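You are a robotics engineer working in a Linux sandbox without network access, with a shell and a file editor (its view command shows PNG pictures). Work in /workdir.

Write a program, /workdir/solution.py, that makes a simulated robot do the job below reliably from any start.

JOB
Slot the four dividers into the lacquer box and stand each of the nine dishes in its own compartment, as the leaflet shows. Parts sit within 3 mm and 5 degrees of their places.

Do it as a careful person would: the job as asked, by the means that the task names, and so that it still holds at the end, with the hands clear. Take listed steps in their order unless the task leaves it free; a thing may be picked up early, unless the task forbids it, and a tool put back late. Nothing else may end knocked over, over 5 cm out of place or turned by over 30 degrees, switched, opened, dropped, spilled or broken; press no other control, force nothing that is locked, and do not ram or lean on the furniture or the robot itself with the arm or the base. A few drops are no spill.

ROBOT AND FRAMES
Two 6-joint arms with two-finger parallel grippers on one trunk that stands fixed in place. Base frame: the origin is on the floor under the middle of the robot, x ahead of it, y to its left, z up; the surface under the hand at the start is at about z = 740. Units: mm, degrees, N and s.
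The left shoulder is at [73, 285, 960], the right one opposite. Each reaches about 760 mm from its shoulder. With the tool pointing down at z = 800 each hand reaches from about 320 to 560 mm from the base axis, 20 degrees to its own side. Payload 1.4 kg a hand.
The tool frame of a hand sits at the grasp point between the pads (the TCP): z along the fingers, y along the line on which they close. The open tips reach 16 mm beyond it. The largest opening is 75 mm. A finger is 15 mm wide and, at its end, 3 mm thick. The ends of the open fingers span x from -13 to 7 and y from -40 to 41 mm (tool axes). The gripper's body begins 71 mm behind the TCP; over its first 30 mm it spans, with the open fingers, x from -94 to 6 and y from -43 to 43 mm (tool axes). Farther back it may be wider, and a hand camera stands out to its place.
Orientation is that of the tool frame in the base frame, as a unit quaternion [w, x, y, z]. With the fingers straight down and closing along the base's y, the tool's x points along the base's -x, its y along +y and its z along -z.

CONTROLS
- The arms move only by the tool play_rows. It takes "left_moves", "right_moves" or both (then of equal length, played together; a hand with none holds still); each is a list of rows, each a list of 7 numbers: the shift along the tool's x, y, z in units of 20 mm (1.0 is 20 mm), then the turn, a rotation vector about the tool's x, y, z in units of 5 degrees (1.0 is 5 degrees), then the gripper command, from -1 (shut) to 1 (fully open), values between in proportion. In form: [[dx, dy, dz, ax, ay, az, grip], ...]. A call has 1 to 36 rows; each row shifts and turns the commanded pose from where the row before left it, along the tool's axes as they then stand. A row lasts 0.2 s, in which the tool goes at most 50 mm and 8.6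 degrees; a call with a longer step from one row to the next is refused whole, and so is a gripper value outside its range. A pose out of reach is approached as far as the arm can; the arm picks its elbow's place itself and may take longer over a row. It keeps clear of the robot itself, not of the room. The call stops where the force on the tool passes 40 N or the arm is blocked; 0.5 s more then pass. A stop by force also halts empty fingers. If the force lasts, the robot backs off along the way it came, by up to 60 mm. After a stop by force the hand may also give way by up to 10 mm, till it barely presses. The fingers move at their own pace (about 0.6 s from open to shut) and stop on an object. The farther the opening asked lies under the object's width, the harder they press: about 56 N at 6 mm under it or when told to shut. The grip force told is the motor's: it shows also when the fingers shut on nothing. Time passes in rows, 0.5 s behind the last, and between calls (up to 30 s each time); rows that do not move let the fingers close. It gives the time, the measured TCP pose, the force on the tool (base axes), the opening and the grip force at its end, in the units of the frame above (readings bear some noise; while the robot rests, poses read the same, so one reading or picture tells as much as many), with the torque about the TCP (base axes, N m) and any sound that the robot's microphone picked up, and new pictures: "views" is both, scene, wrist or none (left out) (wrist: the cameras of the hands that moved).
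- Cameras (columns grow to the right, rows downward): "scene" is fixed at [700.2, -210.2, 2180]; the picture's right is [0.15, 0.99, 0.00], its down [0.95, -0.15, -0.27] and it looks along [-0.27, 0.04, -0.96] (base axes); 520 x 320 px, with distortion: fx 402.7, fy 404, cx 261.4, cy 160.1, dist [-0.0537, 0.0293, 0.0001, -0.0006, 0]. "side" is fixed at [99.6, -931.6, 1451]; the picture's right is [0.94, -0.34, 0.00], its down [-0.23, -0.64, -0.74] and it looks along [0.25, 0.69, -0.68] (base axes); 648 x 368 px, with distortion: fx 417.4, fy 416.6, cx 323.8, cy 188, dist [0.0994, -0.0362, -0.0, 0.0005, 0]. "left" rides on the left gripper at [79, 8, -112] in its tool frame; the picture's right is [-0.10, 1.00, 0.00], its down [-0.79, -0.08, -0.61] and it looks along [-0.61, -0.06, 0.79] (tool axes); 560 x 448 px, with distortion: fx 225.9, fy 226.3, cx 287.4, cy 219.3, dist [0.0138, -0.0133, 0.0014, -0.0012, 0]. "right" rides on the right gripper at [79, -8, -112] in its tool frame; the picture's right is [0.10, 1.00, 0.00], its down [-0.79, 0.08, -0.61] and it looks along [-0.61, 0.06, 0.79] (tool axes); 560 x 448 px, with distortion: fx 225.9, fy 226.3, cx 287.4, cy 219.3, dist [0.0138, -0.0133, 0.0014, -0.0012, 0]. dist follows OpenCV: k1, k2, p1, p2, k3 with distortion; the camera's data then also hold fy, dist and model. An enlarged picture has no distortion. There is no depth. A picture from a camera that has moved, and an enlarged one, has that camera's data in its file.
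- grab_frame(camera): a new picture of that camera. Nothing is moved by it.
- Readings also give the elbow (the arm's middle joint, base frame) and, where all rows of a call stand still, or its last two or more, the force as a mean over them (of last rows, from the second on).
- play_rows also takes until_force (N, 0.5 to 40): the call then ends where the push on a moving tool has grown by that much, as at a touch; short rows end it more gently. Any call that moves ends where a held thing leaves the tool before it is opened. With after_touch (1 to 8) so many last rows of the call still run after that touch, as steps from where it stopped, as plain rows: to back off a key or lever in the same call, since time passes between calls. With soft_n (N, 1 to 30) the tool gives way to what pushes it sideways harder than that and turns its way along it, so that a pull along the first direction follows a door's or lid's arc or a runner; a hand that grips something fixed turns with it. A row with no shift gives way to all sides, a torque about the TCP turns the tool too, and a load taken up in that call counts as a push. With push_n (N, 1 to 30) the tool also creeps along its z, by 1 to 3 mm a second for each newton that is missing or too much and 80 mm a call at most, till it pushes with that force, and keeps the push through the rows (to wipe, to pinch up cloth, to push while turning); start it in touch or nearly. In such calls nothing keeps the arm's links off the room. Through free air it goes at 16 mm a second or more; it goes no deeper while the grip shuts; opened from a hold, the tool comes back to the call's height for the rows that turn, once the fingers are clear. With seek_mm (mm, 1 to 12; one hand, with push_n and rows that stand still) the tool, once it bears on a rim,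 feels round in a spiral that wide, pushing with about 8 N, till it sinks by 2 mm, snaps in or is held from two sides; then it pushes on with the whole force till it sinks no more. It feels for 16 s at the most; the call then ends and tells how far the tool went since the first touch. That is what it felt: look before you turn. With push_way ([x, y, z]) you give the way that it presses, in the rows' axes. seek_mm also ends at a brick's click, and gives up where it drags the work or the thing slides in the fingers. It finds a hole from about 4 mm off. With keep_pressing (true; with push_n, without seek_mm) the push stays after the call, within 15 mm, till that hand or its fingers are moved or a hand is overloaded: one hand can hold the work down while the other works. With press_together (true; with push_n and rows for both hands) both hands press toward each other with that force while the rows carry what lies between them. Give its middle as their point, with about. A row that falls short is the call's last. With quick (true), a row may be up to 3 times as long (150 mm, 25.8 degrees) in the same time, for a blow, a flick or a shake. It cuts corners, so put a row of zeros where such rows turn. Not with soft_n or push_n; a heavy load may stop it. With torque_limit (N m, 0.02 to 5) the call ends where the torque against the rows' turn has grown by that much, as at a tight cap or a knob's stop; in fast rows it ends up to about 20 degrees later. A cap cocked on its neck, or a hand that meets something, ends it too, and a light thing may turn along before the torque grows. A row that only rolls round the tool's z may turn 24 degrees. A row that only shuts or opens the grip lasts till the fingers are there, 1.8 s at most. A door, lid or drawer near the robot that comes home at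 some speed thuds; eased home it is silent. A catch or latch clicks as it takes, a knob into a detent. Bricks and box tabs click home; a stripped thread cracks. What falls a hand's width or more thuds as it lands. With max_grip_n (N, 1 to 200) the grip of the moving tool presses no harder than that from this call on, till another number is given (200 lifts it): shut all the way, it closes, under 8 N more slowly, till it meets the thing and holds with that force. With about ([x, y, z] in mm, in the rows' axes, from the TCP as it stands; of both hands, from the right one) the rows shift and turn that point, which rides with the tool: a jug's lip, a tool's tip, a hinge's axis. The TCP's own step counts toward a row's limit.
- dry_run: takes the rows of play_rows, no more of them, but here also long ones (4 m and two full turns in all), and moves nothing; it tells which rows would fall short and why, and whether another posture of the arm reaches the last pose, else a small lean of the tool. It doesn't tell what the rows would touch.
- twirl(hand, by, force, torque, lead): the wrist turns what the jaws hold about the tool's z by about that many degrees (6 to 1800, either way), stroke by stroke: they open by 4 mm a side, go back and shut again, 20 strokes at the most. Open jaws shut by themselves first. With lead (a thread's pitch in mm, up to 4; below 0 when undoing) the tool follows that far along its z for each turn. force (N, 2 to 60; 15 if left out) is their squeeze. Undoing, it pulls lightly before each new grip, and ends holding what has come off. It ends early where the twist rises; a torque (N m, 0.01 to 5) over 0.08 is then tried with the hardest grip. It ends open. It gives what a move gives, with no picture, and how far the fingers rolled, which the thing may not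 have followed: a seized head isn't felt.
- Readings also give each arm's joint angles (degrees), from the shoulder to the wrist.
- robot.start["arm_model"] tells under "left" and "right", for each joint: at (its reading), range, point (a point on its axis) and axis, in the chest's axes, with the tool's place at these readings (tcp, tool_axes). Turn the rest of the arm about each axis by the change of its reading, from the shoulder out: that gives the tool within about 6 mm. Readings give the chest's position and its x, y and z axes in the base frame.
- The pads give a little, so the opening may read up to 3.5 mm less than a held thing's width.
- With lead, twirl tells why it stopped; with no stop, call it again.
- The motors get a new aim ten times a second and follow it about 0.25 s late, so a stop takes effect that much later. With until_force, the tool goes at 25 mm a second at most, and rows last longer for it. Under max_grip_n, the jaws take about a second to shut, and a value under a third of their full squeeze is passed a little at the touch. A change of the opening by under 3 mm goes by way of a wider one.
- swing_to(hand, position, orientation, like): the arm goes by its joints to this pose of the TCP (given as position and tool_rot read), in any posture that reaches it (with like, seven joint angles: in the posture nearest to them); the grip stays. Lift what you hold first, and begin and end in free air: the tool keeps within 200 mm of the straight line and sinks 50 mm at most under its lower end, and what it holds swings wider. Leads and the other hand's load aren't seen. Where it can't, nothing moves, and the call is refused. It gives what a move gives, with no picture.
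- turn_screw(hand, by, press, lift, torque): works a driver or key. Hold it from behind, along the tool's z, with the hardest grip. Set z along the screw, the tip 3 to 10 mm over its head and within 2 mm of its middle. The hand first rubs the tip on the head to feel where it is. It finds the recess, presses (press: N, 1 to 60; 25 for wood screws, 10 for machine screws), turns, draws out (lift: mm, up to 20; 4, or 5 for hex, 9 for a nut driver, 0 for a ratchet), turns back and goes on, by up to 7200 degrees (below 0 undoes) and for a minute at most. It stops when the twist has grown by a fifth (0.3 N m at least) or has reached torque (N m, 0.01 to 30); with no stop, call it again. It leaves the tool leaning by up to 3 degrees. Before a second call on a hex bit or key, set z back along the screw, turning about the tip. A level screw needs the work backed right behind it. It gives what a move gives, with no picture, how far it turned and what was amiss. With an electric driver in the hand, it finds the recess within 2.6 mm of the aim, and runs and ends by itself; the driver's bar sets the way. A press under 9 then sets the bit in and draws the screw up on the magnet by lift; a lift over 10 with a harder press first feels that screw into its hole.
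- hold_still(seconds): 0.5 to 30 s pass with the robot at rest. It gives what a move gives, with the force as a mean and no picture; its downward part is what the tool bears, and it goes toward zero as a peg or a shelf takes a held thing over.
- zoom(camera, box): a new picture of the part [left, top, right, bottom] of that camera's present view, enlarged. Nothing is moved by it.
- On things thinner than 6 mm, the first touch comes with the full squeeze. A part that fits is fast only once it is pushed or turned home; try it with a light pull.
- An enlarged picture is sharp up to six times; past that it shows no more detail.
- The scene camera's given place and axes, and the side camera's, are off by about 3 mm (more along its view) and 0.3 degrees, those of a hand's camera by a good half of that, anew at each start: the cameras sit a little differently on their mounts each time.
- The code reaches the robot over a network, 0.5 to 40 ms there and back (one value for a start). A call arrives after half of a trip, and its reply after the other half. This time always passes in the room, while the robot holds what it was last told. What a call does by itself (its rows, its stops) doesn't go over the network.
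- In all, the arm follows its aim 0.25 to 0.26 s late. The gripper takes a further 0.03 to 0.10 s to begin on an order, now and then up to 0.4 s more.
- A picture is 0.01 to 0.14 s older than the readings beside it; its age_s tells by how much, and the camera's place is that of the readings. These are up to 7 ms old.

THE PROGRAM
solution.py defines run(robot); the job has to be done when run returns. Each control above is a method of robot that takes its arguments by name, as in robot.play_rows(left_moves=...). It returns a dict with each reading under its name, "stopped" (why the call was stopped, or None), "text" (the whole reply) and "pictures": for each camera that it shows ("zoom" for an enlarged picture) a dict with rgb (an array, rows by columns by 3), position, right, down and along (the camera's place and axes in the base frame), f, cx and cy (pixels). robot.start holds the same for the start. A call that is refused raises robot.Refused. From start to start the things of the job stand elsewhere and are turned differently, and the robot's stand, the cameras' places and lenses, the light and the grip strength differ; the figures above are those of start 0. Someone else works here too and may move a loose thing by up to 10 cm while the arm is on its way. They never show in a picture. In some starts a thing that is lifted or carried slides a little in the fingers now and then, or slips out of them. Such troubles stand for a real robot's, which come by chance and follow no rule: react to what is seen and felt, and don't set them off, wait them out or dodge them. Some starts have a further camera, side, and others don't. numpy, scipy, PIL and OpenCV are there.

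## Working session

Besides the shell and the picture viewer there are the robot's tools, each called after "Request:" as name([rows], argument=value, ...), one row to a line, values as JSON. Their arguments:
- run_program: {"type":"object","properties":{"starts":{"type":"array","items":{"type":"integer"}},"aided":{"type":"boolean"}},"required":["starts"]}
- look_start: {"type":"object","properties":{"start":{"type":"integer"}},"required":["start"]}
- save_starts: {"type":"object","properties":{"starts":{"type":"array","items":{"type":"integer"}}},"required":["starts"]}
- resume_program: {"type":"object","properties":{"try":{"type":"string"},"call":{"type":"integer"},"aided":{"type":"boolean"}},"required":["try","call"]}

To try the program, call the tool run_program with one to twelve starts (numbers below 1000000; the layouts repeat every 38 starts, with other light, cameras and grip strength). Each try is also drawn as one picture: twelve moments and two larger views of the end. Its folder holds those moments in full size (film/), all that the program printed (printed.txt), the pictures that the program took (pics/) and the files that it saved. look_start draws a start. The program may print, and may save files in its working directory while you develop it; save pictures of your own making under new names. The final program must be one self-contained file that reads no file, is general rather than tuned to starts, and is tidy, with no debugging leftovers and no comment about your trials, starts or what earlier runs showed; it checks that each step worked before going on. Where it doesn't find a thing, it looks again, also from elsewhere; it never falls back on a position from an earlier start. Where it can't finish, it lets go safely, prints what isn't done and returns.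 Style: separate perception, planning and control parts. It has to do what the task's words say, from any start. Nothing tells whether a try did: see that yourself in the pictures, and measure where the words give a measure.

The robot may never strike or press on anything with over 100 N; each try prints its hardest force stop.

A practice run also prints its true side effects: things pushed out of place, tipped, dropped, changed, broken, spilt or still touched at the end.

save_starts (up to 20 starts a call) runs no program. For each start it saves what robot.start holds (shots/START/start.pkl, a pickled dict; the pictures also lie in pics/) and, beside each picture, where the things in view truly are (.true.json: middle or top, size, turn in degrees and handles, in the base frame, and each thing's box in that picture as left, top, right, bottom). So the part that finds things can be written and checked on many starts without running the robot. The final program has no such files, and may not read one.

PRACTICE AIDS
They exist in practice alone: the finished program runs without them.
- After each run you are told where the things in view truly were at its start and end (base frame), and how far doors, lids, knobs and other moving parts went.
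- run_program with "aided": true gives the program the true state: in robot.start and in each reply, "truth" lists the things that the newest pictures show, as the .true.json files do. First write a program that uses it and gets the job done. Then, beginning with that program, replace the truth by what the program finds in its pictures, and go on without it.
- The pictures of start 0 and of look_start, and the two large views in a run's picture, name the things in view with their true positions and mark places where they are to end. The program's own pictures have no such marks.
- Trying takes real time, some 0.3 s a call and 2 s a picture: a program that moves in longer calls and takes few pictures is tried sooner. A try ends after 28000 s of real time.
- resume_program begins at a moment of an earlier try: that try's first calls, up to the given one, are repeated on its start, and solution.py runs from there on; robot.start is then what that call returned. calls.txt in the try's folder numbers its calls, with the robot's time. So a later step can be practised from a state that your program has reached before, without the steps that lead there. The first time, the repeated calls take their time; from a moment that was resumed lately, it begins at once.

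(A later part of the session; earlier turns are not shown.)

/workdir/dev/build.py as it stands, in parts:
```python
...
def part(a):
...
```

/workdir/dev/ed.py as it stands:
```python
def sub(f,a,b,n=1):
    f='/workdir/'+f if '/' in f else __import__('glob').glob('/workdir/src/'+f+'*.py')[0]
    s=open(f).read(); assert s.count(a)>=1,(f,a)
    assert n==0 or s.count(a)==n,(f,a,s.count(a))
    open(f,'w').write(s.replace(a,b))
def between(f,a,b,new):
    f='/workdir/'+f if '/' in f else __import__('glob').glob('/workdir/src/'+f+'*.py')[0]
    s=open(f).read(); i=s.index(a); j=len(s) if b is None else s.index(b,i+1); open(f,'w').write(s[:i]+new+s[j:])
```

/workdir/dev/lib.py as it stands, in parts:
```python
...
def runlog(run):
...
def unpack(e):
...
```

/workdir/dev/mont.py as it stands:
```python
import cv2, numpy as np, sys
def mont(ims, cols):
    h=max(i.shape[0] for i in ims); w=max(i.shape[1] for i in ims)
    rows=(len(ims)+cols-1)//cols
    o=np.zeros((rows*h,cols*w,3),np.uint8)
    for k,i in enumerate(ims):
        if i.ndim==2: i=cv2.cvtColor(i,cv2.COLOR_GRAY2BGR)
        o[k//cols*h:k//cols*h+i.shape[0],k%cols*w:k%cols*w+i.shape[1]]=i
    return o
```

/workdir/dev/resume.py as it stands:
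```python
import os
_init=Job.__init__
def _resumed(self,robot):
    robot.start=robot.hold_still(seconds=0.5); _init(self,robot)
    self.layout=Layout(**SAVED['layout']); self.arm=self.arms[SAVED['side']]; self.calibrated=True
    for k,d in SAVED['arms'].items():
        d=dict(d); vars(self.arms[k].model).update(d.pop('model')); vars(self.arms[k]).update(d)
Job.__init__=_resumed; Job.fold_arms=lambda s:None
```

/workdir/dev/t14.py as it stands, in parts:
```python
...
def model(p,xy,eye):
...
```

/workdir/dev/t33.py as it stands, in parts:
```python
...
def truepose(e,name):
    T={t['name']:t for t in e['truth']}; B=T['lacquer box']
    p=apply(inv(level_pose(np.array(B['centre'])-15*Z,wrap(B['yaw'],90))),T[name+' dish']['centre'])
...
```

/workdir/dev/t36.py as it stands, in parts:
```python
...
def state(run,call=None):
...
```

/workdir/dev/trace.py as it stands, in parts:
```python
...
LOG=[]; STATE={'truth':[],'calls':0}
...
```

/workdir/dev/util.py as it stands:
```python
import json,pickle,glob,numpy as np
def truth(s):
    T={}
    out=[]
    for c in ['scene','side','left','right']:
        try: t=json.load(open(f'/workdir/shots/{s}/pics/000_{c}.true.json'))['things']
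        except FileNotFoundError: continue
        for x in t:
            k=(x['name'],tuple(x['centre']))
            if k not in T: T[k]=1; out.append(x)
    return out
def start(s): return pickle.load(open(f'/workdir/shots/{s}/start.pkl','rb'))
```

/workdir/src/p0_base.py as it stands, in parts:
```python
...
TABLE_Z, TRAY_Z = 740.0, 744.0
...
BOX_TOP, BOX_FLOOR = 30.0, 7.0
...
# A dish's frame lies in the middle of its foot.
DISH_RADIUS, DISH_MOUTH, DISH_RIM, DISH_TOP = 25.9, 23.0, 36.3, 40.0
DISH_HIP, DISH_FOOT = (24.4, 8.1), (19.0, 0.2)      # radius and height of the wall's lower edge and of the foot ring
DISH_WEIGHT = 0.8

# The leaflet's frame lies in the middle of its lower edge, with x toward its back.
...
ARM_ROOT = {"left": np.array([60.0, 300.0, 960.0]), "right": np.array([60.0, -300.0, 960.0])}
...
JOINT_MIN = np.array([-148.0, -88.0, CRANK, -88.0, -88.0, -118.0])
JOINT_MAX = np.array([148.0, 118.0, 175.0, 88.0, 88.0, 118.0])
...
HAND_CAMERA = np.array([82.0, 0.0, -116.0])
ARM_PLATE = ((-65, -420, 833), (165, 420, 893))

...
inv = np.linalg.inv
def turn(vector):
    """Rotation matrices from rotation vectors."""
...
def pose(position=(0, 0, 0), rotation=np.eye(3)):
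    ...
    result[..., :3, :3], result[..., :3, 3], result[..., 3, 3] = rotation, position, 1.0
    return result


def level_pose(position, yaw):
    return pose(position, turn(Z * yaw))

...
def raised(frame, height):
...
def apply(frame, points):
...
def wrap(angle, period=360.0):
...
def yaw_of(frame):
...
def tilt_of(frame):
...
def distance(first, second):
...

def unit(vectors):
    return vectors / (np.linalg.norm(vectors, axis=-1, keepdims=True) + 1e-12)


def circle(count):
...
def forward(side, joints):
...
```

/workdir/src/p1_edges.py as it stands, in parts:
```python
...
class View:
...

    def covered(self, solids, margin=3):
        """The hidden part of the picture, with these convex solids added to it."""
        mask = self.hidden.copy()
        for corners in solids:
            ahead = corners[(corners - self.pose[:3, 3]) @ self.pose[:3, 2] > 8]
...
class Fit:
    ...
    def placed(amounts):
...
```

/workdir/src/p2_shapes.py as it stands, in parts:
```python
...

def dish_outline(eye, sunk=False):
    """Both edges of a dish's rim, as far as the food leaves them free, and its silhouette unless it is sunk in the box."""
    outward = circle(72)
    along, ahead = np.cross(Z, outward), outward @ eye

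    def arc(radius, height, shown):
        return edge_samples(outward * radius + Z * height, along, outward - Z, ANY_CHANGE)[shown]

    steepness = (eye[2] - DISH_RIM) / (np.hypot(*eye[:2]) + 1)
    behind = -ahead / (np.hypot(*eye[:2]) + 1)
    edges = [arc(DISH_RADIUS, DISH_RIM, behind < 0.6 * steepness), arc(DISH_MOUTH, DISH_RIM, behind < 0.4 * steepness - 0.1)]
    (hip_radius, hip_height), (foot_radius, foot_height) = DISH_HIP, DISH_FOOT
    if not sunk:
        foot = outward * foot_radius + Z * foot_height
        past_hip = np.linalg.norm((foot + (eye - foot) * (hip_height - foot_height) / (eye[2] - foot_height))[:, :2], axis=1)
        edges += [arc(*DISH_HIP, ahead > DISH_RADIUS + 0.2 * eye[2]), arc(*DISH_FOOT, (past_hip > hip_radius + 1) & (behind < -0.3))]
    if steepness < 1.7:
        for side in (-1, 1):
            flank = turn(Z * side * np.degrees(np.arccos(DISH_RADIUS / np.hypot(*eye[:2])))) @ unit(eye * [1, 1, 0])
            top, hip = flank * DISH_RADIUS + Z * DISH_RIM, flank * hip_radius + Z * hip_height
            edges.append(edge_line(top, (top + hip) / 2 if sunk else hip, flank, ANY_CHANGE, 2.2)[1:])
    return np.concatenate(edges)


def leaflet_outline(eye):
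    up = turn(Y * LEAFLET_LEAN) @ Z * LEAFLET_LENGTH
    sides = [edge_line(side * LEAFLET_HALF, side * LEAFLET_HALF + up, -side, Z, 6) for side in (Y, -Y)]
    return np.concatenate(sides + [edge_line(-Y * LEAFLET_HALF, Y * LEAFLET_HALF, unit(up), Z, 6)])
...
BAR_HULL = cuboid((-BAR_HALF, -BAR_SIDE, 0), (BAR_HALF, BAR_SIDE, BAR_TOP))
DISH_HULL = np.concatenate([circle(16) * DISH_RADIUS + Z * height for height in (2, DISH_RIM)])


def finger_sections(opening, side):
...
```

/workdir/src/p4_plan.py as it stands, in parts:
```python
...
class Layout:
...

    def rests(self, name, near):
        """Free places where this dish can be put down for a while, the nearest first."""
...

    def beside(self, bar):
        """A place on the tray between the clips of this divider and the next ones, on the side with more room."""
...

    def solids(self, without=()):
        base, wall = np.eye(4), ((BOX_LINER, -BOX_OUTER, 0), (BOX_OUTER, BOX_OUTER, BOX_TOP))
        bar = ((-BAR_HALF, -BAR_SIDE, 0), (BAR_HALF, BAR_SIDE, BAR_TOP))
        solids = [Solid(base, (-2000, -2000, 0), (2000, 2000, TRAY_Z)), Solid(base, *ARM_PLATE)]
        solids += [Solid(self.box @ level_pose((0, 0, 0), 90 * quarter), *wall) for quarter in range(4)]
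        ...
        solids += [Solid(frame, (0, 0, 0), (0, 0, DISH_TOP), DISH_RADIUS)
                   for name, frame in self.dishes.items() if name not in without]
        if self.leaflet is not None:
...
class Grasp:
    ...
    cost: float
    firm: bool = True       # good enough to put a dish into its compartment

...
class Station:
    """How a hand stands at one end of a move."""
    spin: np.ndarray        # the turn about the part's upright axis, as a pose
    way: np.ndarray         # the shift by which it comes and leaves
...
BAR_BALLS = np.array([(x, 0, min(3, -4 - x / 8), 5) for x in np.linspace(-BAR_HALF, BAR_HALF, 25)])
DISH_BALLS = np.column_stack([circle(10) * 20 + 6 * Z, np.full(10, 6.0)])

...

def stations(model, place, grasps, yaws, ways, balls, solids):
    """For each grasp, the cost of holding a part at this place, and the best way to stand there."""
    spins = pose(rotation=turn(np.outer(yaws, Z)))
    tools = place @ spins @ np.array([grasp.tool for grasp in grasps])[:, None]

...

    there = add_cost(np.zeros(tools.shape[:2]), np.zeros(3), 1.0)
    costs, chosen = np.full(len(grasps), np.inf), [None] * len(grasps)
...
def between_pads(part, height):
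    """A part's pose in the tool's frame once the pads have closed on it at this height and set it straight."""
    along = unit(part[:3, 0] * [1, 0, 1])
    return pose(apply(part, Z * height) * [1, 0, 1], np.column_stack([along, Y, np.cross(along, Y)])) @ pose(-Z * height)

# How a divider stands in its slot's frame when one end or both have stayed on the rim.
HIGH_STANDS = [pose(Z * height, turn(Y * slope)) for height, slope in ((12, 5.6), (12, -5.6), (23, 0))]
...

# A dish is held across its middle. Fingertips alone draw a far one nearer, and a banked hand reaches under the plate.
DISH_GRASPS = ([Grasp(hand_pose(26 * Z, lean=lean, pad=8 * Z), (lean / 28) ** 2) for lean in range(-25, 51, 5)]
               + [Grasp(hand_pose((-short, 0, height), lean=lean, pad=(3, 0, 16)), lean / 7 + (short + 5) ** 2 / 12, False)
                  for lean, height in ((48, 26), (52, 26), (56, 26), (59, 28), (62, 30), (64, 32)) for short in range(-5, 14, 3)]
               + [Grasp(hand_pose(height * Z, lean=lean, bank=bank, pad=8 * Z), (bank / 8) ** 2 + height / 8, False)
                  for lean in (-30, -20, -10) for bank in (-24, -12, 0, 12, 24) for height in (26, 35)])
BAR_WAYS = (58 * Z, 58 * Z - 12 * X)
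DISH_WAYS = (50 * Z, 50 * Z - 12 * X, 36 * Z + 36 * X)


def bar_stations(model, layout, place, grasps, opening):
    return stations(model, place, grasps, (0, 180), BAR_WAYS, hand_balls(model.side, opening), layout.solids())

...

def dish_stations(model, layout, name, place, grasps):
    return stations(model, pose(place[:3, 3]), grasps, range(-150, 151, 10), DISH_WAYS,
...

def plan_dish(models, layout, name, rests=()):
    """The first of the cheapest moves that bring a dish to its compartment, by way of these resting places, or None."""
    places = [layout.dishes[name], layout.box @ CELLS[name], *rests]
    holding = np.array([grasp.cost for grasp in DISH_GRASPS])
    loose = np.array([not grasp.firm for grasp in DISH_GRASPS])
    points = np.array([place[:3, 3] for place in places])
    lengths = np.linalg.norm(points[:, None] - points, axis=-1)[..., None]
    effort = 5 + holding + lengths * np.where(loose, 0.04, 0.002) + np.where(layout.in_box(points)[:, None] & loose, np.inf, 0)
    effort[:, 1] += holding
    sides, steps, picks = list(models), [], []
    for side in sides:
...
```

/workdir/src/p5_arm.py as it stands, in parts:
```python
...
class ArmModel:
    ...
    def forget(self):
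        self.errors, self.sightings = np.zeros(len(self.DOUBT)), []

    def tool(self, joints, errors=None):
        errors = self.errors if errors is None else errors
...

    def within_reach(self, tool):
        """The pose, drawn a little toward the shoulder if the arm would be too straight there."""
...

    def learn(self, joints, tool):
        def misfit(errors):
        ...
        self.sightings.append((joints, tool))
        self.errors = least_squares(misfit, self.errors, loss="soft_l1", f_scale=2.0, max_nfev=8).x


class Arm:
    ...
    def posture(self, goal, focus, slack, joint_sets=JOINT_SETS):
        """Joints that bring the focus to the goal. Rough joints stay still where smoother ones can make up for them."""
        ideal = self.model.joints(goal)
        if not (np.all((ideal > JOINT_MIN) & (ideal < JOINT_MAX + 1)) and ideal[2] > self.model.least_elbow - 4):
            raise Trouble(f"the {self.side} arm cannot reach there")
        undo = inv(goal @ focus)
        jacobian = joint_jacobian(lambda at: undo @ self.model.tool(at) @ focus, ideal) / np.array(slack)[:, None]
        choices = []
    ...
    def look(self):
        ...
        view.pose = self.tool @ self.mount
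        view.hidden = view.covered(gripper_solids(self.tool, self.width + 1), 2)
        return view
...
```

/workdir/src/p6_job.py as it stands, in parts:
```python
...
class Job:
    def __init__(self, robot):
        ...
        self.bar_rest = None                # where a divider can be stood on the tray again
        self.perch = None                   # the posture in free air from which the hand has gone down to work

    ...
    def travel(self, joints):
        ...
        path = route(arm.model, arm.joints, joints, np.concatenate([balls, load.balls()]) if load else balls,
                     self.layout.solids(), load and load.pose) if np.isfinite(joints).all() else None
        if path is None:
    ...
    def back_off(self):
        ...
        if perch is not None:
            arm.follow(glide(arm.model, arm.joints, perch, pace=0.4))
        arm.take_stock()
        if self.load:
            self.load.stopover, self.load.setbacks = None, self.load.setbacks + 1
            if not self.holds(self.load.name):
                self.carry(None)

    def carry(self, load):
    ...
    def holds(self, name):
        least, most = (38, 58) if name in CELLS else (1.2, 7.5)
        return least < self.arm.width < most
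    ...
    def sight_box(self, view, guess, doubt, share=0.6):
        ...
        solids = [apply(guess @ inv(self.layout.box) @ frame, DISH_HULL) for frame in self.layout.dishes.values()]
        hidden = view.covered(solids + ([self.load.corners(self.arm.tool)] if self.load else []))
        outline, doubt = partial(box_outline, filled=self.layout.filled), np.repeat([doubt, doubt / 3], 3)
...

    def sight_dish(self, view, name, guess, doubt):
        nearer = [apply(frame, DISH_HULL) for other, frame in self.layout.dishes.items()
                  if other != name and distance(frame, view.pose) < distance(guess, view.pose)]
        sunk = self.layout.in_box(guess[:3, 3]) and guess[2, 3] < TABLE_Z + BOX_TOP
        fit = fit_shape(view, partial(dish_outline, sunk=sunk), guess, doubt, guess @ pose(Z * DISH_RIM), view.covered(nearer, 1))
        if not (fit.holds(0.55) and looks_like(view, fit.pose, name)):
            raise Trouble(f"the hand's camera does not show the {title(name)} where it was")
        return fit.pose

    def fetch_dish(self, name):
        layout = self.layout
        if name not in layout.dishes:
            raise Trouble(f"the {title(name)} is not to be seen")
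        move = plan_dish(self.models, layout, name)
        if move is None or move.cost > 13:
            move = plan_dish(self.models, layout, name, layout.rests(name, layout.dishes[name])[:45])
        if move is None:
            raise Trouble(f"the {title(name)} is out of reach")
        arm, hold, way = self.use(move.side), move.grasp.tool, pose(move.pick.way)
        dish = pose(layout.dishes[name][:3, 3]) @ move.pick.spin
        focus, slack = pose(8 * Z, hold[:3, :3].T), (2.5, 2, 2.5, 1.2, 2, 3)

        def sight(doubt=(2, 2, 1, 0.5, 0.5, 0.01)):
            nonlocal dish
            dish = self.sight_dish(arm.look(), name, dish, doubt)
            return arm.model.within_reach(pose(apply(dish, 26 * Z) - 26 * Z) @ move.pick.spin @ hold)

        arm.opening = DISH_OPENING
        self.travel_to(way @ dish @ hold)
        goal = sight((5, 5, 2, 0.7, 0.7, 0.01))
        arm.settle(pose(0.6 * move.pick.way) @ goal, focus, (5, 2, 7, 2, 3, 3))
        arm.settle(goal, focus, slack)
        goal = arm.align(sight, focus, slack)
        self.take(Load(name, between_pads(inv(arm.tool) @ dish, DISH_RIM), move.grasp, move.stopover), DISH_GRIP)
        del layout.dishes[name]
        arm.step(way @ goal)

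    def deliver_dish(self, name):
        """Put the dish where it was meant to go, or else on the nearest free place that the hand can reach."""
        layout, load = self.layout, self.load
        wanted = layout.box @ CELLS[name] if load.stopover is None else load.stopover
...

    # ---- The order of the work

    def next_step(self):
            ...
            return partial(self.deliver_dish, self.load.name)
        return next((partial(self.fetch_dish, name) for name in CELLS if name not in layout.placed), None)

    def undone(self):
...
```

```bash
cd /workdir/dev; cat > t37.py <<'E'
from t36 import *
lay,models=state('023_start72',266); L=runlog('023_start72')
d=L[87]['fits'][-1]['pose']; print(lay.dishes['fish cake'][:3,3],d[:3,3],[t for t in L[87]['truth'] if 'fish' in t['name'] or 'serving' in t['name']])
for dx in (-6,-3,0,3,6,9,12,15):
    p=pose(d[:3,3]+dx*unit((d[:3,3]-ARM_ROOT['right'])*[1,1,0])); 
    c,st=dish_stations(models['right'],lay,'fish cake',p,DISH_GRASPS)
    print(dx,[(round(np.degrees(np.arcsin(g.tool[0,2]))),round(-apply(g.tool,(3,0,16))[0]),round(float(x+g.cost),1)) for g,x,t in zip(DISH_GRASPS,c,st) if t][:12])
# distribution of reach over all layouts
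R=[]
for s in range(38):
    T=util.truth(s)
    T=T if isinstance(T,list) else list(T.values())
    r=sorted((min(np.hypot(*(np.array(t['centre'])-ARM_ROOT[k])[:2]) for k in ARM_ROOT) for t in T if t['name'].endswith('dish')),reverse=True)
    R.append((round(r[0]),round(r[1]),s))
print(sorted(R,reverse=True)[:14])
E
python3 t37.py; cat t11.py; grep -h "^CAL" ../runs/02[0-3]*/printed.txt | tr -d '[]' | awk '{printf "%.1f %.1f; ", $5+$6+$7, $10}'
```

```text
[ 748.45 -513.1   742.  ] [ 757.25 -519.51  739.1 ] [{'name': 'fish cake dish', 'centre': [753.0, -517.0, 760.0], 'size': [51.0, 51.0, 40.0], 'yaw': -84.0, 'tilt': 0, 'foot_top_z': [740.0, 780.0]}, {'name': 'serving tray', 'centre': [515.0, -325.0, 746.0], 'size': [250.0, 320.0, 12.0], 'yaw': -90.0, 'tilt': 0, 'foot_top_z': [740.0, 752.0]}]
-6 [(62, 10, 35.0), (62, 13, 41.3)]
-3 [(62, 13, 43.3)]
0 []
3 []
6 []
9 []
12 []
15 []
[(742, 649, 12), (735, 573, 28), (730, 567, 7), (726, 664, 34), (719, 645, 6), (711, 708, 24), (698, 570, 9), (695, 649, 10), (691, 625, 36), (673, 595, 3), (671, 630, 2), (668, 560, 1), (667, 536, 27), (664, 456, 18)]
from t9 import *
for s,v,T in surveys():
    box=find_box(v,[]); d=find_dishes(v,box); b=find_racked_bars(v)
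    L=true_layout(s); L.spots=find_free_spots(v,[box,*d.values(),*[x[1] for x in b]])+list(L.dishes.values()); out=[]; t0=time.time()
    for kind,slot in SLOTS:
        m,i=min([x for x in [(plan_bar(M,L,P,slot),i) for i,(k,P) in enumerate(L.racked) if k==kind] if x[0]],key=lambda x:x[0].cost)
        put=slot_stations(M[m.side],L,slot,[m.grasp])[1][0]
        out.append(str(len(side_views(M[m.side],L,slot@put.spin)))); L.racked.pop(i); L.filled.append((kind,slot))
    for n,cell in CELLS.items():
        ch=[]
        for _ in range(4):
            m=plan_dish(M,L,n)
            if not m or m.cost>13: m=plan_dish(M,L,n,L.rests(n,L.dishes[n])[:45])
            if not m: out.append('NO:'+n); break
            ch.append(m)
            if m.stopover is None: break
            L.dishes[n]=m.stopover
        out.append('.' if len(ch)==1 and ch[0].cost<11 else n[:4]+':'+'>'.join('%s%.0f(l%d%s%s)'%(m.side[0],m.cost,round(np.degrees(np.arcsin(m.grasp.tool[0,2]))),'' if m.grasp.firm else ' c%.0f'%m.grasp.cost,'' if m.stopover is None else ' B' if L.in_box(m.stopover[:3,3]) else '') for m in ch))
        L.dishes[n]=L.box@cell
    print(s,'%.0fs'%(time.time()-t0),' '.join(out),flush=True)
4.3 13.6; -2.3 -11.7; 0.0 2.7; 3.0 16.0; -3.3 -8.7; 3.8 18.8; -4.3 -17.7; 3.6 12.8; 2.2 2.2; -1.9 -18.5; -0.8 -9.1; -1.0 -11.3; 1.9 3.5; 3.0 8.1; -1.1 -13.3; -0.0 -8.5; 1.8 8.1; -3.0 -10.9; 2.5 7.7; -0.2 -2.4; 2.3 2.4; 0.8 -1.1; 4.2 14.9; -2.4 -11.3; 0.1 3.2; 3.0 14.7; -3.3 -7.3; 3.8 18.7; -4.2 -17.6; 3.7 13.0; 2.3 1.7; -1.9 -17.7; -0.8 -9.3; -0.8 -10.8; 1.9 2.9; 3.0 7.0; -4.1 -23.3; 1.3 -1.4; 2.5 6.8; -0.3 -4.0; 2.3 0.9; 0.9 0.5; -3.3 -9.4; 3.8 19.3; -0.8 -9.4; -0.9 -10.6; 2.5 6.2; -0.2 -3.6; 0.1 2.6; 3.0 14.6; -1.8 -18.5; 2.3 -3.3; 0.6 -1.6; 1.7 3.3; -3.3 -8.0; 3.8 19.5; 5.6 18.5; 2.5 9.1; 1.5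 11.7; 4.2 20.8; -4.2 -17.7; 3.7 12.7; 2.2 2.3; -1.9 -18.4; -0.8 -9.4; -0.9 -10.2; 1.9 3.2; 3.0 8.2; -4.1 -23.7; 1.2 -0.9; 2.5 5.7; -0.2 -3.7; 
```

```bash
cd /workdir/dev; cp -r ../src src_023
cat > t38.py <<'E'
from lib import *
L=runlog('023_start53')
for i in (94,95,97,99):
    e=L[i]; v=unpack(e); d=e['fits'][-1]['pose']; shift=np.array([177,-268,740])-d[:3,3]
    out=[]
    for u in (40,120,200,400,480):
        col=v.smooth[:,u]; w=col[:,0]-col[:,2]; r=100+np.argmax((w[3:]-w[:-3])[100:260])+1.5
        out.append([v.on_plane([u,r],z-shift[2])[0][0]+shift[0] for z in (893,833)])
    print(i,v.pose[:3,3]+shift,shift,np.array(out).T)
E
python3 t38.py; grep -n "def truth" -A12 util.py; cat build.py
```

```text
94 [ 161.4  -272.01  964.38] [4.07 2.76 3.54] [[163.24 163.1  163.1  182.75 183.89]
 [164.77 164.53 164.53 200.69 202.78]]
95 [ 158.   -277.47  909.82] [4.04 1.38 3.55] [[160.21 160.19 160.15 160.1  160.04]
 [168.06 167.98 167.8  167.58 167.28]]
97 [ 163.19 -275.17  965.39] [3.82 3.   2.74] [[163.62 163.47 163.41 163.27 163.09]
 [163.98 163.71 163.59 163.33 163.  ]]
99 [ 161.01 -268.97  964.77] [4.59 2.52 2.8 ] [[163.19 163.15 162.99 162.54 183.36]
 [165.01 164.94 164.64 163.82 202.05]]
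2:def truth(s):
3-    T={}
4-    out=[]
5-    for c in ['scene','side','left','right']:
6-        try: t=json.load(open(f'/workdir/shots/{s}/pics/000_{c}.true.json'))['things']
7-        except FileNotFoundError: continue
8-        for x in t:
9-            k=(x['name'],tuple(x['centre']))
10-            if k not in T: T[k]=1; out.append(x)
11-    return out
12-def start(s): return pickle.load(open(f'/workdir/shots/{s}/start.pkl','rb'))
import glob,sys,pickle,base64
def part(a):
    if '@' in a:
        run,call=a.split('@'); d=pickle.load(open(f'/workdir/runs/{run}/saves.pkl','rb'))[int(call)]
        return "import base64\nSAVED=pickle.loads(base64.b64decode(%r))\n"%base64.b64encode(pickle.dumps(d))+open('/workdir/dev/resume.py').read()
    return open('/workdir/dev/'+a+'.py').read()
parts=[open(f).read() for f in sorted(glob.glob('/workdir/src/p*.py'))]+[part(a) for a in sys.argv[1:]]
open('/workdir/solution.py','w').write('\n\n\n'.join(p.strip('\n') for p in parts)+'\n')
compile(open('/workdir/solution.py').read(),'solution.py','exec')
```

```bash
cd /workdir/dev; diff -rq ../src src_023; cat > e1.py <<'E'
from ed import *
sub('p0','= 25.9, 23.0, 36.3, 40.0','= 25.7, 22.7, 35.5, 40.0')
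sub('p0','(24.4, 8.1), (19.0, 0.2)','(24.3, 7.7), (19.0, 0.2)')
sub('p0','DISH_WEIGHT = 0.8\n','DISH_MIDDLE = np.array([0.0, 0.0, 26.0])            # where the pads take it\nDISH_WEIGHT = 0.8\n')
sub('p0','ARM_PLATE = ((-65, -420, 833), (165, 420, 893))','ARM_PLATE = ((-65, -420, 833), (166, 420, 893))     # the arms stand on it; the robot keeps 9 mm clear of it')
between('p1','    def covered(','        for corners in solids:','''    def covered(self, solids, margin=3):
        """The part of the picture that these convex solids cover."""
        mask = np.zeros_like(self.hidden)
''')
sub('p1','    return result\n\n\n\ndef best_fit(view, outline, guesses, doubt):','    return result\n\n\ndef best_fit(view, outline, guesses, doubt):')
between('p2','def dish_outline(','def leaflet_outline','''def dish_outline(eye, sunk=False):
    """Both edges of a dish's rim, as far as the food leaves them free, and its silhouette unless it is sunk in the box."""
    outward, aside = circle(72), np.hypot(*eye[:2]) + 1
    along, ahead = np.cross(Z, outward), outward @ eye
    steepness, behind = (eye[2] - DISH_RIM) / aside, -ahead / aside

    def arc(radius, height, shown):
        return edge_samples(outward * radius + Z * height, along, outward - Z, ANY_CHANGE)[shown]

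    edges = [arc(DISH_RADIUS, DISH_RIM, behind < max(0.6 * steepness, -0.2)),
             arc(DISH_MOUTH, DISH_RIM, (behind < 0.4 * steepness - 0.1) & (steepness > 0))]
    (hip_radius, hip_height), (foot_radius, foot_height) = DISH_HIP, DISH_FOOT
    if not sunk:
        foot = outward * foot_radius + Z * foot_height
        past_hip = (foot + (eye - foot) * hip_height / max(eye[2], hip_height))[:, :2]
        from_below = behind < -0.6 * steepness - 0.3
        edges += [arc(*DISH_HIP, (ahead > DISH_RADIUS + 0.2 * abs(eye[2])) | from_below),
                  arc(*DISH_FOOT, (np.linalg.norm(past_hip, axis=1) > hip_radius + 1) & (behind < -0.3) | from_below)]
    if abs(steepness) < 1.7:
        for side in (-1, 1):
            flank = turn(Z * side * np.degrees(np.arccos(DISH_RADIUS / aside))) @ unit(eye * [1, 1, 0])
            top, hip = flank * DISH_RADIUS + Z * DISH_RIM, flank * hip_radius + Z * hip_height
            edges.append(edge_line(top, (top + hip) / 2 if sunk else hip, flank, ANY_CHANGE, 2.2)[1:])
    return np.concatenate(edges)


''')
sub('p2','for height in (2, DISH_RIM)])\n','for height in (2, DISH_RIM)])\nPLATE_HULL = np.array(list(itertools.product(*map(np.linspace, *ARM_PLATE, (8, 29, 2)))))\n')

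sub('p4','Solid(base, (-2000, -2000, 0), (2000, 2000, TRAY_Z)), Solid(base, *ARM_PLATE)]','Solid(base, (-2000, -2000, 0), (2000, 2000, TABLE_Z - 2)), Solid(base, *ARM_PLATE, 9)]')
between('p4','    def rests(','    def beside','''    def has_room(self, name, place):
        return all(distance(upright(frame), place) > 58 for other, frame in self.dishes.items() if other != name)

    def rests(self, name, near):
        """Free places where this dish can be put down for a while, the nearest first."""
        places = [spot for spot in self.spots if not self.in_box(spot[:3, 3], DISH_RADIUS + 10)]
        places += [self.box @ cell for other, cell in CELLS.items() if other != name]
        return sorted(filter(partial(self.has_room, name), places), key=partial(distance, near))

''')
sub('p0','def unit(vectors):','''def upright(dish):
    """The pose of a dish if it were set upright about its middle."""
    return pose(apply(dish, DISH_MIDDLE) - DISH_MIDDLE)


def unit(vectors):''')
sub('p4',"    firm: bool = True       # good enough to put a dish into its compartment","    firm: bool = True       # good for a long way and for an exact end")
sub('p4',"# the turn about the part's upright axis, as a pose","# how the grasp is turned on the part, as a pose")
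sub('p4','DISH_BALLS = np.column_stack([circle(10) * 20 + 6 * Z, np.full(10, 6.0)])','DISH_BALLS = np.array([(*point, 6) for height in (6, 31) for point in circle(12) * 20 + height * Z])')
between('p4','def stations(','    tools = place @','''def stations(model, place, grasps, spins, ways, balls, solids, spin_costs=0.0):
    """For each grasp, the cost of holding a part at this place, and the best way to stand there."""
''')
sub('p4','there = add_cost(np.zeros(tools.shape[:2]), np.zeros(3), 1.0)','there = add_cost(np.zeros(tools.shape[:2]) + spin_costs, np.zeros(3), 1.0)')
between('p4','    along = unit(part[:3, 0]','# How a divider stands','''    up = unit(part[:3, 2] * [1, 0, 1])
    return pose(apply(part, Z * height) * [1, 0, 1] - up * height, np.column_stack([np.cross(Y, up), Y, up]))


''')
between('p4','# A dish is held across its middle.','BAR_WAYS =','''# A dish is held across its middle. Fingertips alone draw a far one nearer, and a banked hand reaches under the plate.
DISH_GRASPS = ([Grasp(hand_pose(height * Z, lean=lean, pad=8 * Z), (lean / 28) ** 2 + (height - 26) / 4)
                for lean in range(-25, 51, 5) for height in (26, 31)]
               + [Grasp(hand_pose((-short, 0, height), lean=lean, pad=(3, 0, 16)), cost + (short + 5) ** 2 / 12, False)
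                  for lean, height, cost in ((50, 26, 7), (56, 26, 8), (59, 28, 9), (62, 30, 10), (64, 32, 12), (66, 33, 18))
                  for short in range(-5, 17, 3)]
               + [Grasp(hand_pose(height * Z, lean=lean, bank=bank, pad=8 * Z), (bank / 8) ** 2 + height / 8, False)
                  for lean in (-40, -30, -20) for bank in (-20, 0, 20) for height in (28, 35)])
''')
sub('p4','    return stations(model, place, grasps, (0, 180), BAR_WAYS, hand_balls(model.side, opening), layout.solids())','''    return stations(model, place, grasps, np.array([np.eye(4), HALF_TURN]), BAR_WAYS,
                    hand_balls(model.side, opening), layout.solids())''')
between('p4','def dish_stations(','def plan_dish','''def dish_stations(model, layout, name, dish, grasps):
    """The pads may take a dish from any side. A fallen one may stay somewhat askew, since it then tips onto its foot."""
    fallen = tilt_of(dish) > 8
    yaws, skews = np.array(list(itertools.product(range(-180, 180, 10), (-26, -13, 0, 13, 26) if fallen else (0,)))).T
    turns = (dish[:3, :3] if fallen else np.eye(3)) @ turn(np.outer(yaws, Z)) @ turn(np.outer(skews, Y))
    return stations(model, upright(dish), grasps, pose(DISH_MIDDLE, turns) @ pose(-DISH_MIDDLE), DISH_WAYS,
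                    hand_balls(model.side, DISH_OPENING), layout.solids([name]), (skews / 11) ** 2)


''')
between('p4','    places = [layout.dishes[name], layout.box','    sides, steps, picks','''    places = [layout.dishes[name], layout.box @ CELLS[name], *rests]
    holding = np.array([grasp.cost for grasp in DISH_GRASPS])
    loose = np.array([not grasp.firm for grasp in DISH_GRASPS])
    points = np.array([place[:3, 3] for place in places])
    lengths = np.linalg.norm(points[:, None] - points, axis=-1)[..., None]
    effort = 5 + holding + lengths * np.where(loose, 0.04, 0.002) + 15 * (layout.in_box(points)[:, None] & loose)
    effort[:, 1] += holding
''')
sub('p5','view.hidden = view.covered(gripper_solids(self.tool, self.width + 1), 2)','view.hidden = view.covered([PLATE_HULL, *gripper_solids(self.tool, self.width + 1)], 2)')
between('p5','    def within_reach','    def learn','''    def reaches(self, tool):
        joints = self.joints(tool)
        return np.all((joints > JOINT_MIN) & (joints < JOINT_MAX + 1)) and joints[2] > self.least_elbow - 4

    def within_reach(self, tool):
        """The pose, drawn a little toward the shoulder if the arm would be too straight there."""
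        tools = pose(np.outer(range(5), unit((ARM_ROOT[self.side] - tool[:3, 3]) * [1, 1, 0]))) @ tool
        return tools[np.argmax(self.joints(tools)[:, 2] > self.least_elbow)]

''')
sub('p5','''        ideal = self.model.joints(goal)
        if not (np.all((ideal > JOINT_MIN) & (ideal < JOINT_MAX + 1)) and ideal[2] > self.model.least_elbow - 4):
            raise Trouble(f"the {self.side} arm cannot reach there")
        undo = inv(goal @ focus)
''','''        if not self.model.reaches(goal):
            raise Trouble(f"the {self.side} arm cannot reach there")
        ideal, undo = self.model.joints(goal), inv(goal @ focus)
''')
sub('p6','hidden = view.covered(solids + (','hidden = view.hidden | view.covered(solids + (')
sub('p6','''            arm.follow(glide(arm.model, arm.joints, perch, pace=0.4))
        arm.take_stock()
''','''            arm.follow(glide(arm.model, arm.joints, perch, pace=0.4))
        try:
            arm.take_stock()
        except self.robot.Refused:
            self.park()
            arm.take_stock()
''')
E
python3 e1.py; grep -n "covered(" ../src/*.py *.py | grep -v "^t[0-9]\|^e1" | cut -c1-170; grep -n "upright" ../src/*.py | cut -c1-140; grep -h "grip 0" ../runs/01[5-9]*/printed.txt ../runs/02*/printed.txt | awk '$4>10{print int($4)}' | sort -n | uniq -c | tr '\n' ';'
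```

```text
../src/p1_edges.py:48:    def covered(self, solids, margin=3):
../src/p5_arm.py:190:        view.hidden = view.covered([PLATE_HULL, *gripper_solids(self.tool, self.width + 1)], 2)
../src/p5_arm.py:199:        close.hidden = close.covered(gripper_solids(self.tool, self.width + 1), 6)
../src/p6_job.py:120:        hidden = view.hidden | view.covered(solids + ([self.load.corners(self.arm.tool)] if self.load else []))
../src/p6_job.py:301:        fit = fit_shape(view, partial(dish_outline, sunk=sunk), guess, doubt, guess @ pose(Z * DISH_RIM), view.covered(nearer, 1))
lib.py:36:    if e['wrist']: v.hidden=v.covered(gripper_solids(e['tool'],e['width']+1),2)
../src/p0_base.py:112:def upright(dish):
../src/p0_base.py:113:    """The pose of a dish if it were set upright about its middle."""
../src/p4_plan.py:43:        return all(distance(upright(frame), place) > 58 for other, frame in self.dishes.items() if other != name)
../src/p4_plan.py:282:    return stations(model, upright(dish), grasps, pose(DISH_MIDDLE, turns) @ pose(-DISH_MIDDLE), DISH_WAYS,
../src/p4_plan.py:320:            upright = unit(((first + share * (last - first)) @ held)[:3, 2])
../src/p4_plan.py:321:            righting = np.degrees(np.cross((tool @ held)[:3, 2], upright))
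     83 49;    174 50;      2 51;
```

```bash
cd /workdir/dev; cat > e2.py <<'E'
from ed import *
sub('p4','''            upright = unit(((first + share * (last - first)) @ held)[:3, 2])
            righting = np.degrees(np.cross((tool @ held)[:3, 2], upright))''','''            up = unit(((first + share * (last - first)) @ held)[:3, 2])
            righting = np.degrees(np.cross((tool @ held)[:3, 2], up))''')
sub('p4','def solids(self, without=()):\n        base, wall = np.eye(4), ((BOX','def solids(self, model, without=None):\n        """What is in an arm\'s way."""\n        wall = ((BOX')
sub('p4','Solid(base, (-2000, -2000, 0), (2000, 2000, TABLE_Z - 2)), Solid(base, *ARM_PLATE, 9)]','Solid(np.eye(4), (-2000, -2000, 0), (2000, 2000, TABLE_Z - 2)), Solid(model.base, *ARM_PLATE, 9)]')
sub('p4','if name not in without]','if name != without]')
sub('p4','layout.solids()','layout.solids(model)',0)
sub('p4','layout.solids([name])','layout.solids(model, name)')
sub('p6','self.layout.solids()','self.layout.solids(arm.model)')
sub('p5','''        self.errors, self.sightings = np.zeros(len(self.DOUBT)), []
''','''        self.errors, self.sightings = np.zeros(len(self.DOUBT)), []
        self.base = np.eye(4)       # where the robot stands by this arm's readings, in the fixed camera's terms
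''')
sub('p5','''f_scale=2.0, max_nfev=8).x
''','''f_scale=2.0, max_nfev=8).x
        self.base = pose(np.mean([(seen - forward(self.side, at))[:3, 3] for at, seen in self.sightings], 0) * [1, 1, 0])
''')
sub('p5','view.covered([PLATE_HULL, *gripper_solids','view.covered([apply(self.model.base, PLATE_HULL), *gripper_solids')
sub('p4','''    places = [layout.dishes[name], layout.box @ CELLS[name], *rests]
''','''    places = [layout.dishes[name], layout.box @ CELLS[name], *rests]
    if not layout.has_room(name, places[1]):
        return None
''')
between('p6','    def sight_dish(','    # ---- The order of the work','''    def sight_dish(self, view, name, guess, doubt):
        """A dish in line with the fingers, as the hand's camera places it. The doubt's y runs from pad to pad."""
        layout, tool = self.layout, self.arm.tool
        nearer = [apply(frame, DISH_HULL) for other, frame in layout.dishes.items()
                  if other != name and distance(frame, view.pose) < distance(guess, view.pose)]
        sunk = layout.in_box(guess[:3, 3]) and guess[2, 3] < TABLE_Z + BOX_TOP - 5 and tilt_of(guess) < FALLEN
        pivot = level_pose(apply(guess, DISH_MIDDLE), np.degrees(np.arctan2(-tool[0, 1], tool[1, 1])))
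        fit = fit_shape(view, partial(dish_outline, sunk=sunk), guess, doubt, pivot,
                        view.covered([apply(self.arm.model.base, PLATE_HULL), *nearer], 1))
        if not (fit.holds(0.5) and looks_like(view, fit.pose, name)):
            raise Trouble(f"the hand's camera does not show the {title(name)} where it was")
        return fit.pose

    def choose_dish(self):
        """The next dish that can be fetched, and how. One that is astray in the box comes first."""
        layout = self.layout
        waiting = [name for name in CELLS if name not in layout.placed]
        if not self.unsure - set(layout.dishes):
            for name in sorted(filter(layout.dishes.__contains__, waiting), key=lambda name: not layout.in_box(layout.dishes[name][:3, 3])):
                move = plan_dish(self.models, layout, name)
                if move is None or move.cost > 13:
                    move = plan_dish(self.models, layout, name, layout.rests(name, layout.dishes[name])[:45])
                if move:
                    return name, move
        raise Trouble(f"the {title(waiting[0])} is not to be seen within reach")

    def fetch_dish(self, name, move):
        arm, layout = self.use(move.side), self.layout
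        dish, hold, way = layout.dishes[name], move.pick.spin @ move.grasp.tool, pose(move.pick.way)
        focus, slack = pose(8 * Z, move.grasp.tool[:3, :3].T), (2.5, 2, 2.5, 1.2, 2, 3)
        askew = 0.6 if tilt_of(dish) < FALLEN else 3

        def sight(doubt=2):
            nonlocal dish
            dish = self.sight_dish(arm.look(), name, dish, (doubt, doubt, 0.4 * doubt, askew, askew, askew))
            return arm.model.within_reach(upright(dish) @ hold)

        arm.opening = DISH_OPENING
        self.travel_to(way @ upright(dish) @ hold)
        self.unsure.add(name)
        goal = sight(6)
        if np.isinf(strain(arm.model, upright(dish) @ hold)):
            layout.dishes[name] = dish
            return
        arm.settle(pose(0.6 * move.pick.way) @ goal, focus, (5, 2, 7, 2, 3, 3))
        arm.settle(goal, focus, slack)
        goal = arm.align(sight, focus, slack)
        self.take(Load(name, between_pads(inv(arm.tool) @ dish, DISH_RIM), move.grasp, move.stopover), DISH_GRIP)
        del layout.dishes[name]
        arm.step(way @ goal)

    def deliver_dish(self, name):
        """Put the dish where it was meant to go, or else on the nearest free place that the hand can reach."""
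        layout, load = self.layout, self.load
        wanted = layout.box @ CELLS[name] if load.stopover is None else load.stopover
        for place in filter(partial(layout.has_room, name), (wanted, *layout.rests(name, wanted))):
            (put,) = dish_stations(self.arm.model, layout, name, place, [load.grasp])[1]
            if put:
                break
        else:
            raise Trouble(f"there is no place within reach for the {title(name)}")
        self.stand_dish(upright(place) @ put.spin, put.way)
        self.unsure.discard(name)
        off = inv(layout.box @ CELLS[name]) @ layout.dishes[name]
        if np.hypot(*off[:2, 3]) < WELL_PLACED:
            layout.placed.add(name)

    def stand_dish(self, place, way):
        """Lower the dish, steering by the box if it goes in there, let go, and note where it has come to stand."""
        arm, load, box = self.arm, self.load, self.layout.box
        target, in_box = inv(box) @ place, self.layout.in_box(place[:3, 3])
        allowance = self.allowances.get(load.name, np.zeros(3))

        def at(height):
            rotation = (box @ target @ load.grasp.tool)[:3, :3]
            askew = np.degrees(np.cross(rotation @ load.pose[:3, 2], box[:3, 2]))
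            rotation = turn(askew * min(1, 4 / (np.linalg.norm(askew) + 1e-9))) @ rotation
            dip = DISH_FOOT[0] * np.sin(np.radians(tilt_of(rotation @ load.pose[:3, :3])))
            return pose(apply(box @ target, allowance + Z * (height + dip)) - rotation @ load.pose[:3, 3], rotation)

        def sight(height, doubt=1.5, slip=(0.2, 0.01, 1, 0.01, 0.3, 0.01)):
            nonlocal box
            view = arm.look()
            load.pose = inv(arm.tool) @ self.sight_dish(view, load.name, arm.tool @ held, slip)
            box = self.sight_box(view, box, doubt) if in_box else box
            return at(height)

        self.travel_to(pose(way) @ place @ load.grasp.tool)
        held = load.pose
        try:
            goal = sight(0, 4, (0.5, 0.2, 3, 0.2, 3, 0.01))
        except Trouble:
            goal = sight(0, 4, (4, 0.2, 5, 0.2, 8, 0.01))
        arm.settle(pose(0.7 * way) @ goal, load.pose, (3, 3, 3, 1.5, 1.5, 3))
        held = load.pose
        arm.settle(at(7), load.pose, (2, 2, 3, 1.5, 1.5, 4))
        if in_box:
            arm.align(partial(sight, 2), load.pose, (1.2, 1.2, 2, 2, 2, 6), looks=4)
        else:
            arm.step(at(-4), load.pose, (1, 1, 1, 2.5, 2.5, 5), pace=0.25)
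        dish = upright(arm.tool @ load.pose)
        self.release(DISH_OPENING - 2)
        self.layout.dishes[load.name] = place
        arm.step(pose(way) @ arm.tool)
        view = arm.look()
        if in_box:
            box = self.sight_box(view, box, 2)
            dish = self.sight_dish(view, load.name, box @ target, (2.5, 2.5, 0.1, 0.3, 0.3, 0.01))
            self.allowances[load.name] = np.clip(allowance - 0.3 * (inv(box @ target) @ dish)[:3, 3], -1.5, 1.5)
        else:
            dish = self.sight_dish(view, load.name, dish, (3, 3, 3, 2, 2, 0.01))
        self.layout.dishes[load.name] = self.layout.box @ inv(box) @ dish

''')
sub('p6','''        return next((partial(self.fetch_dish, name) for name in CELLS if name not in layout.placed), None)
''','''        return partial(self.fetch_dish, *self.choose_dish()) if self.undone() else None
''')
sub('p6','''        self.perch = None                   # the posture''','''        self.unsure = set()                 # parts that a hand has been at since they were last seen standing
        self.allowances = {}                # how far off to aim a dish that has missed its place before
        self.perch = None                   # the posture''')
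sub('p6','(38, 58) if name in CELLS','(35, 54) if name in CELLS')
sub('dev/lib.py',"v.hidden=v.covered(gripper_solids(e['tool'],e['width']+1),2)","v.hidden=v.covered([PLATE_HULL,*gripper_solids(e['tool'],e['width']+1)],2)")
E
python3 e2.py; cat > drop.py <<'E'
def work(self):
    import random
    rng=np.random.default_rng(int(self.robot.start['left_position'][0]*10))
    def until(done):
        upset=False
        for _ in range(30):
            if self.layout.box is not None and done() and not upset: return True
            try:
                if upset: self.back_off()
                (self.survey if upset or self.layout.box is None else self.next_step())(); upset=False
            except (Trouble,self.robot.Refused) as t: print('Setback',t); upset=True
    self.fold_arms()
    if not until(lambda:len(self.layout.filled)==4): return
    L=self.layout; used=[]
    def truth():
        self.robot.grab_frame(camera='scene'); T={t['name']:t for t in STATE['truth']}; B=T['lacquer box']
        M=L.box@inv(level_pose(np.array(B['centre'])-15*Z,wrap(B['yaw'],90)))
        return {n:(apply(M,T[n+' dish']['centre']),T[n+' dish'].get('tilt',0)) for n in CELLS if n+' dish' in T}
    names=list(CELLS); rng.shuffle(names); dropped=[]
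    for name in names:
      try:
        for n,(p,t) in truth().items(): L.dishes[n]=pose(p-20*Z)
        move=plan_dish(self.models,replace(L,dishes={n:d for n,d in L.dishes.items() if n not in dropped or not L.in_box(d[:3,3])}),name)
        if not move or not move.grasp.firm: continue
        self.fetch_dish(name,move)
        if not self.load: continue
        for k in range(300):
            p=L.box@pose((*rng.uniform(-135,135,2),7))
            if min([distance(p,d) for d in L.dishes.values()])>80-k/10 and (k>200 or min(np.abs((inv(L.box)@p-c)[:2,3]).max() for c in CELLS.values())>15):
                (put,)=dish_stations(self.arm.model,L,name,raised(p,50),[self.load.grasp])[1]
                if put: break
        arm=self.arm; goal=upright(raised(p,50))@put.spin@self.load.grasp.tool
        d=unit((goal-arm.tool)[:3,3]*[1,1,0]); v=rng.choice([0,10,18,24])
        self.travel_to(pose(-d*v*4)@goal)
        path=[arm.model.joints(pose(d*v*k)@goal) for k in range(-3,3)]
        rows=[]
        for k,q in enumerate(path):
            if k==2: arm.opening=63
            if np.isfinite(q).all(): rows+=arm._rows_to(arm._order(q))
        arm._play(rows+[[0,0,0,0,0,0,.68]]*2); self.carry(None); dropped.append(name); L.dishes[name]=raised(p,15); self.perch=None
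        arm.step(raised(arm.tool,25)); self.park()
        T=truth(); print('DROP',name,v,T.get(name),apply(inv(L.box),T[name][0]))
      except (Trouble,self.robot.Refused,KeyError) as t:
        print('Setback',t); self.back_off()
        if self.load: self.release(63); dropped.append(name)
        self.park()
    self.park(); whole=self.table_view(); T=truth()
    for n,(p,t) in T.items(): L.dishes[n]=pose(p-14*Z)
    for name in dropped:
        if name not in T: continue
        p,t=T[name]
        if t<3 and p[2]<770: continue
        try:
            side='right' if p[1]<120 else 'left'; arm=self.use(side); arm.opening=75
            for ahead,h in ((60,90),(20,80)):
                b=bearing_from(side,p); tool=viewpoint(arm.model,L,apply(level_pose(p,b),(ahead,0,h)),b,-10)
                if tool is None: continue
                self.travel_to(tool); v=arm.look(); LOG[-1]['target']=name; LOG[-1]['at']=p
                try: self.sight_box(v,L.box,4)
                except Trouble: pass
        except (Trouble,self.robot.Refused) as t: print('Setback',t); self.back_off()
    self.park()
Job.work=work
E
python3 build.py trace drop; cat > t39.py <<'E'
from t36 import *
def mv(m): return m and '%s lean %d cost %.1f firm %d yaw %d tilt %d at %s way %s via %s'%(m.side,round(np.degrees(np.arcsin(m.grasp.tool[0,2]))),m.cost,m.grasp.firm,yaw_of(m.pick.spin),tilt_of(m.pick.spin),apply(m.grasp.tool,8*Z),m.pick.way,None if m.stopover is None else m.stopover[:3,3])
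def plan(models,lay,name):
    t=time.time(); m=plan_dish(models,lay,name)
    if m is None or m.cost>13: m=plan_dish(models,lay,name,lay.rests(name,lay.dishes[name])[:45])
    print(name,mv(m),'%.1fs'%(time.time()-t),flush=True); return m
if __name__=='__main__':
    for run,c,name in (('023_start73',377,'carrot'),('023_start53',289,'chestnut'),('023_start72',266,'fish cake')):
        lay,models=state(run,c)
        for m in models.values(): m.learn(*m.sightings.pop()); print(m.base[:2,3],end=' ')
        if name=='fish cake': lay.dishes[name]=pose((757.25,-519.5,739.1))
        plan(models,lay,name)
    lay,models=state('023_start44',252)
    for head in range(0,360,45):
        R=turn(Z*head)@turn(Y*89); c=apply(lay.box@CELLS['kelp roll'],(0,0,25.3))+11*R[:,1]*(head%90==0)
        lay.dishes['egg roll']=pose(c-20*R[:,2],R); plan(models,lay,'egg roll')
E
python3 t39.py
```

```text
[-3.64 -9.92] [-7.65  0.56] carrot right lean -10 cost 9.5 firm 1 yaw 29 tilt 0 at [ 0.  0. 31.] way [ 0.  0. 50.] via None 0.8s
[-2.87 10.37] [ 3.33 11.6 ] chestnut right lean -20 cost 11.1 firm 1 yaw 0 tilt 0 at [ 0.  0. 31.] way [ 0.  0. 50.] via None 1.0s
[-9.66  9.52] [-3.31  7.06] fish cake right lean 64 cost 63.2 firm 0 yaw -19 tilt 0 at [-18.88   0.    38.2 ] way [ 0.  0. 50.] via [ 620. -500.  742.] 13.9s
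egg roll right lean 62 cost 33.4 firm 0 yaw 34 tilt 64 at [-0.66  0.   36.4 ] way [ 0.  0. 50.] via [ 596. -160.  742.] 15.5s
egg roll left lean -30 cost 34.8 firm 0 yaw -153 tilt 63 at [ 0.  0. 35.] way [ 0.  0. 50.] via [ 392. -228.  742.] 15.7s
egg roll left lean -20 cost 17.9 firm 1 yaw -90 tilt 63 at [ 0.  0. 31.] way [ 0.  0. 50.] via None 16.2s
egg roll right lean -25 cost 16.5 firm 1 yaw -44 tilt 76 at [ 0.  0. 26.] way [ 0.  0. 50.] via [ 376. -252.  742.] 16.7s
egg roll right lean -15 cost 15.3 firm 1 yaw 34 tilt 64 at [ 0.  0. 31.] way [ 0.  0. 50.] via None 15.0s
egg roll right lean -25 cost 15.3 firm 1 yaw 45 tilt 76 at [ 0.  0. 26.] way [ 0.  0. 50.] via [ 376. -252.  742.] 14.6s
egg roll right lean 35 cost 13.9 firm 1 yaw -55 tilt 64 at [ 0.  0. 26.] way [ 0.  0. 50.] via None 15.2s
egg roll right lean 50 cost 23.7 firm 1 yaw -45 tilt 63 at [ 0.  0. 31.] way [-12.   0.  50.] via None 12.6s
```

```bash
cd /workdir/dev; python3 - <<'E'
from ed import *
sub('p0','DISH_WEIGHT = 0.8\n','DISH_WEIGHT = 0.8\nFALLEN = 8.0                                        # tilted by more than this, it does not stand on its foot\n')
sub('p4','fallen = tilt_of(dish) > 8','fallen = tilt_of(dish) > FALLEN')
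E
cat > lint.py <<'E'
import ast,builtins,sys,re,symtable
src=open('/workdir/solution.py').read(); top=symtable.symtable(src,'s','exec')
defined={s.get_name() for s in top.get_symbols() if s.is_assigned() or s.is_imported() or s.is_namespace()}; used=set()
def walk(t):
    for s in t.get_symbols():
        if s.is_referenced() and (s.is_global() or t is top): used.add(s.get_name())
        if t.get_type()=='function' and s.is_local() and not s.is_referenced() and not s.get_name().startswith(('_','.')) and not any(s.get_name() in [x.get_name() for x in c.get_symbols()] for c in t.get_children()): print('unused local',t.get_name(),s.get_name())
    for c in t.get_children(): walk(c)
walk(top)
print('undefined',used-defined-set(dir(builtins)),'unused',defined-used)
print('attrs used once',[n for n in set(re.findall(r'def (\w+)',src)+re.findall(r'self\.(\w+)',src)) if len(re.findall(r'\b'+n+r'\b',src))<2],'long lines',sum(len(l)>125 for l in src.split('\n')))
E
python3 build.py; python3 lint.py; python3 build.py trace drop
```

```text
unused local joint_jacobian here
unused local box_outline toward
unused local box_outline measure
unused local leaflet_outline eye
unused local finger_sections opening
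unused local finger_sections side
unused local finger_sections z
unused local finger_sections thickness
unused local gripper_solids tool
unused local finger_outline eye
unused local finger_outline opening
unused local finger_outline inner
unused local finger_outline outer
unused local find_box yaw
unused local find_racked_bars guess
unused local looks_plain red
unused local ring_looks radius
unused local ring_looks layers
unused local dish_likeness seen
unused local dish_likeness flaw
unused local solids without
unused local solids wall
unused local hand_balls opening
unused local hand_balls back
unused local hand_balls thickness
unused local viewpoint point
unused local viewpoint yaw
unused local side_views model
unused local side_views inward
unused local plan_bar side
unused local _rows_to spin
unused local _rows_to grip
unused local feel_along focus
unused local feel_along slack
unused local table_view size
unused local sight_held_bar close
unused local sight_held_bar pivot
unused local sight_held_bar outline
unused local fetch_bar slot
undefined set() unused {'run', 'wrap'}
attrs used once ['pixels_per_mm', 'wrap'] long lines 5
```

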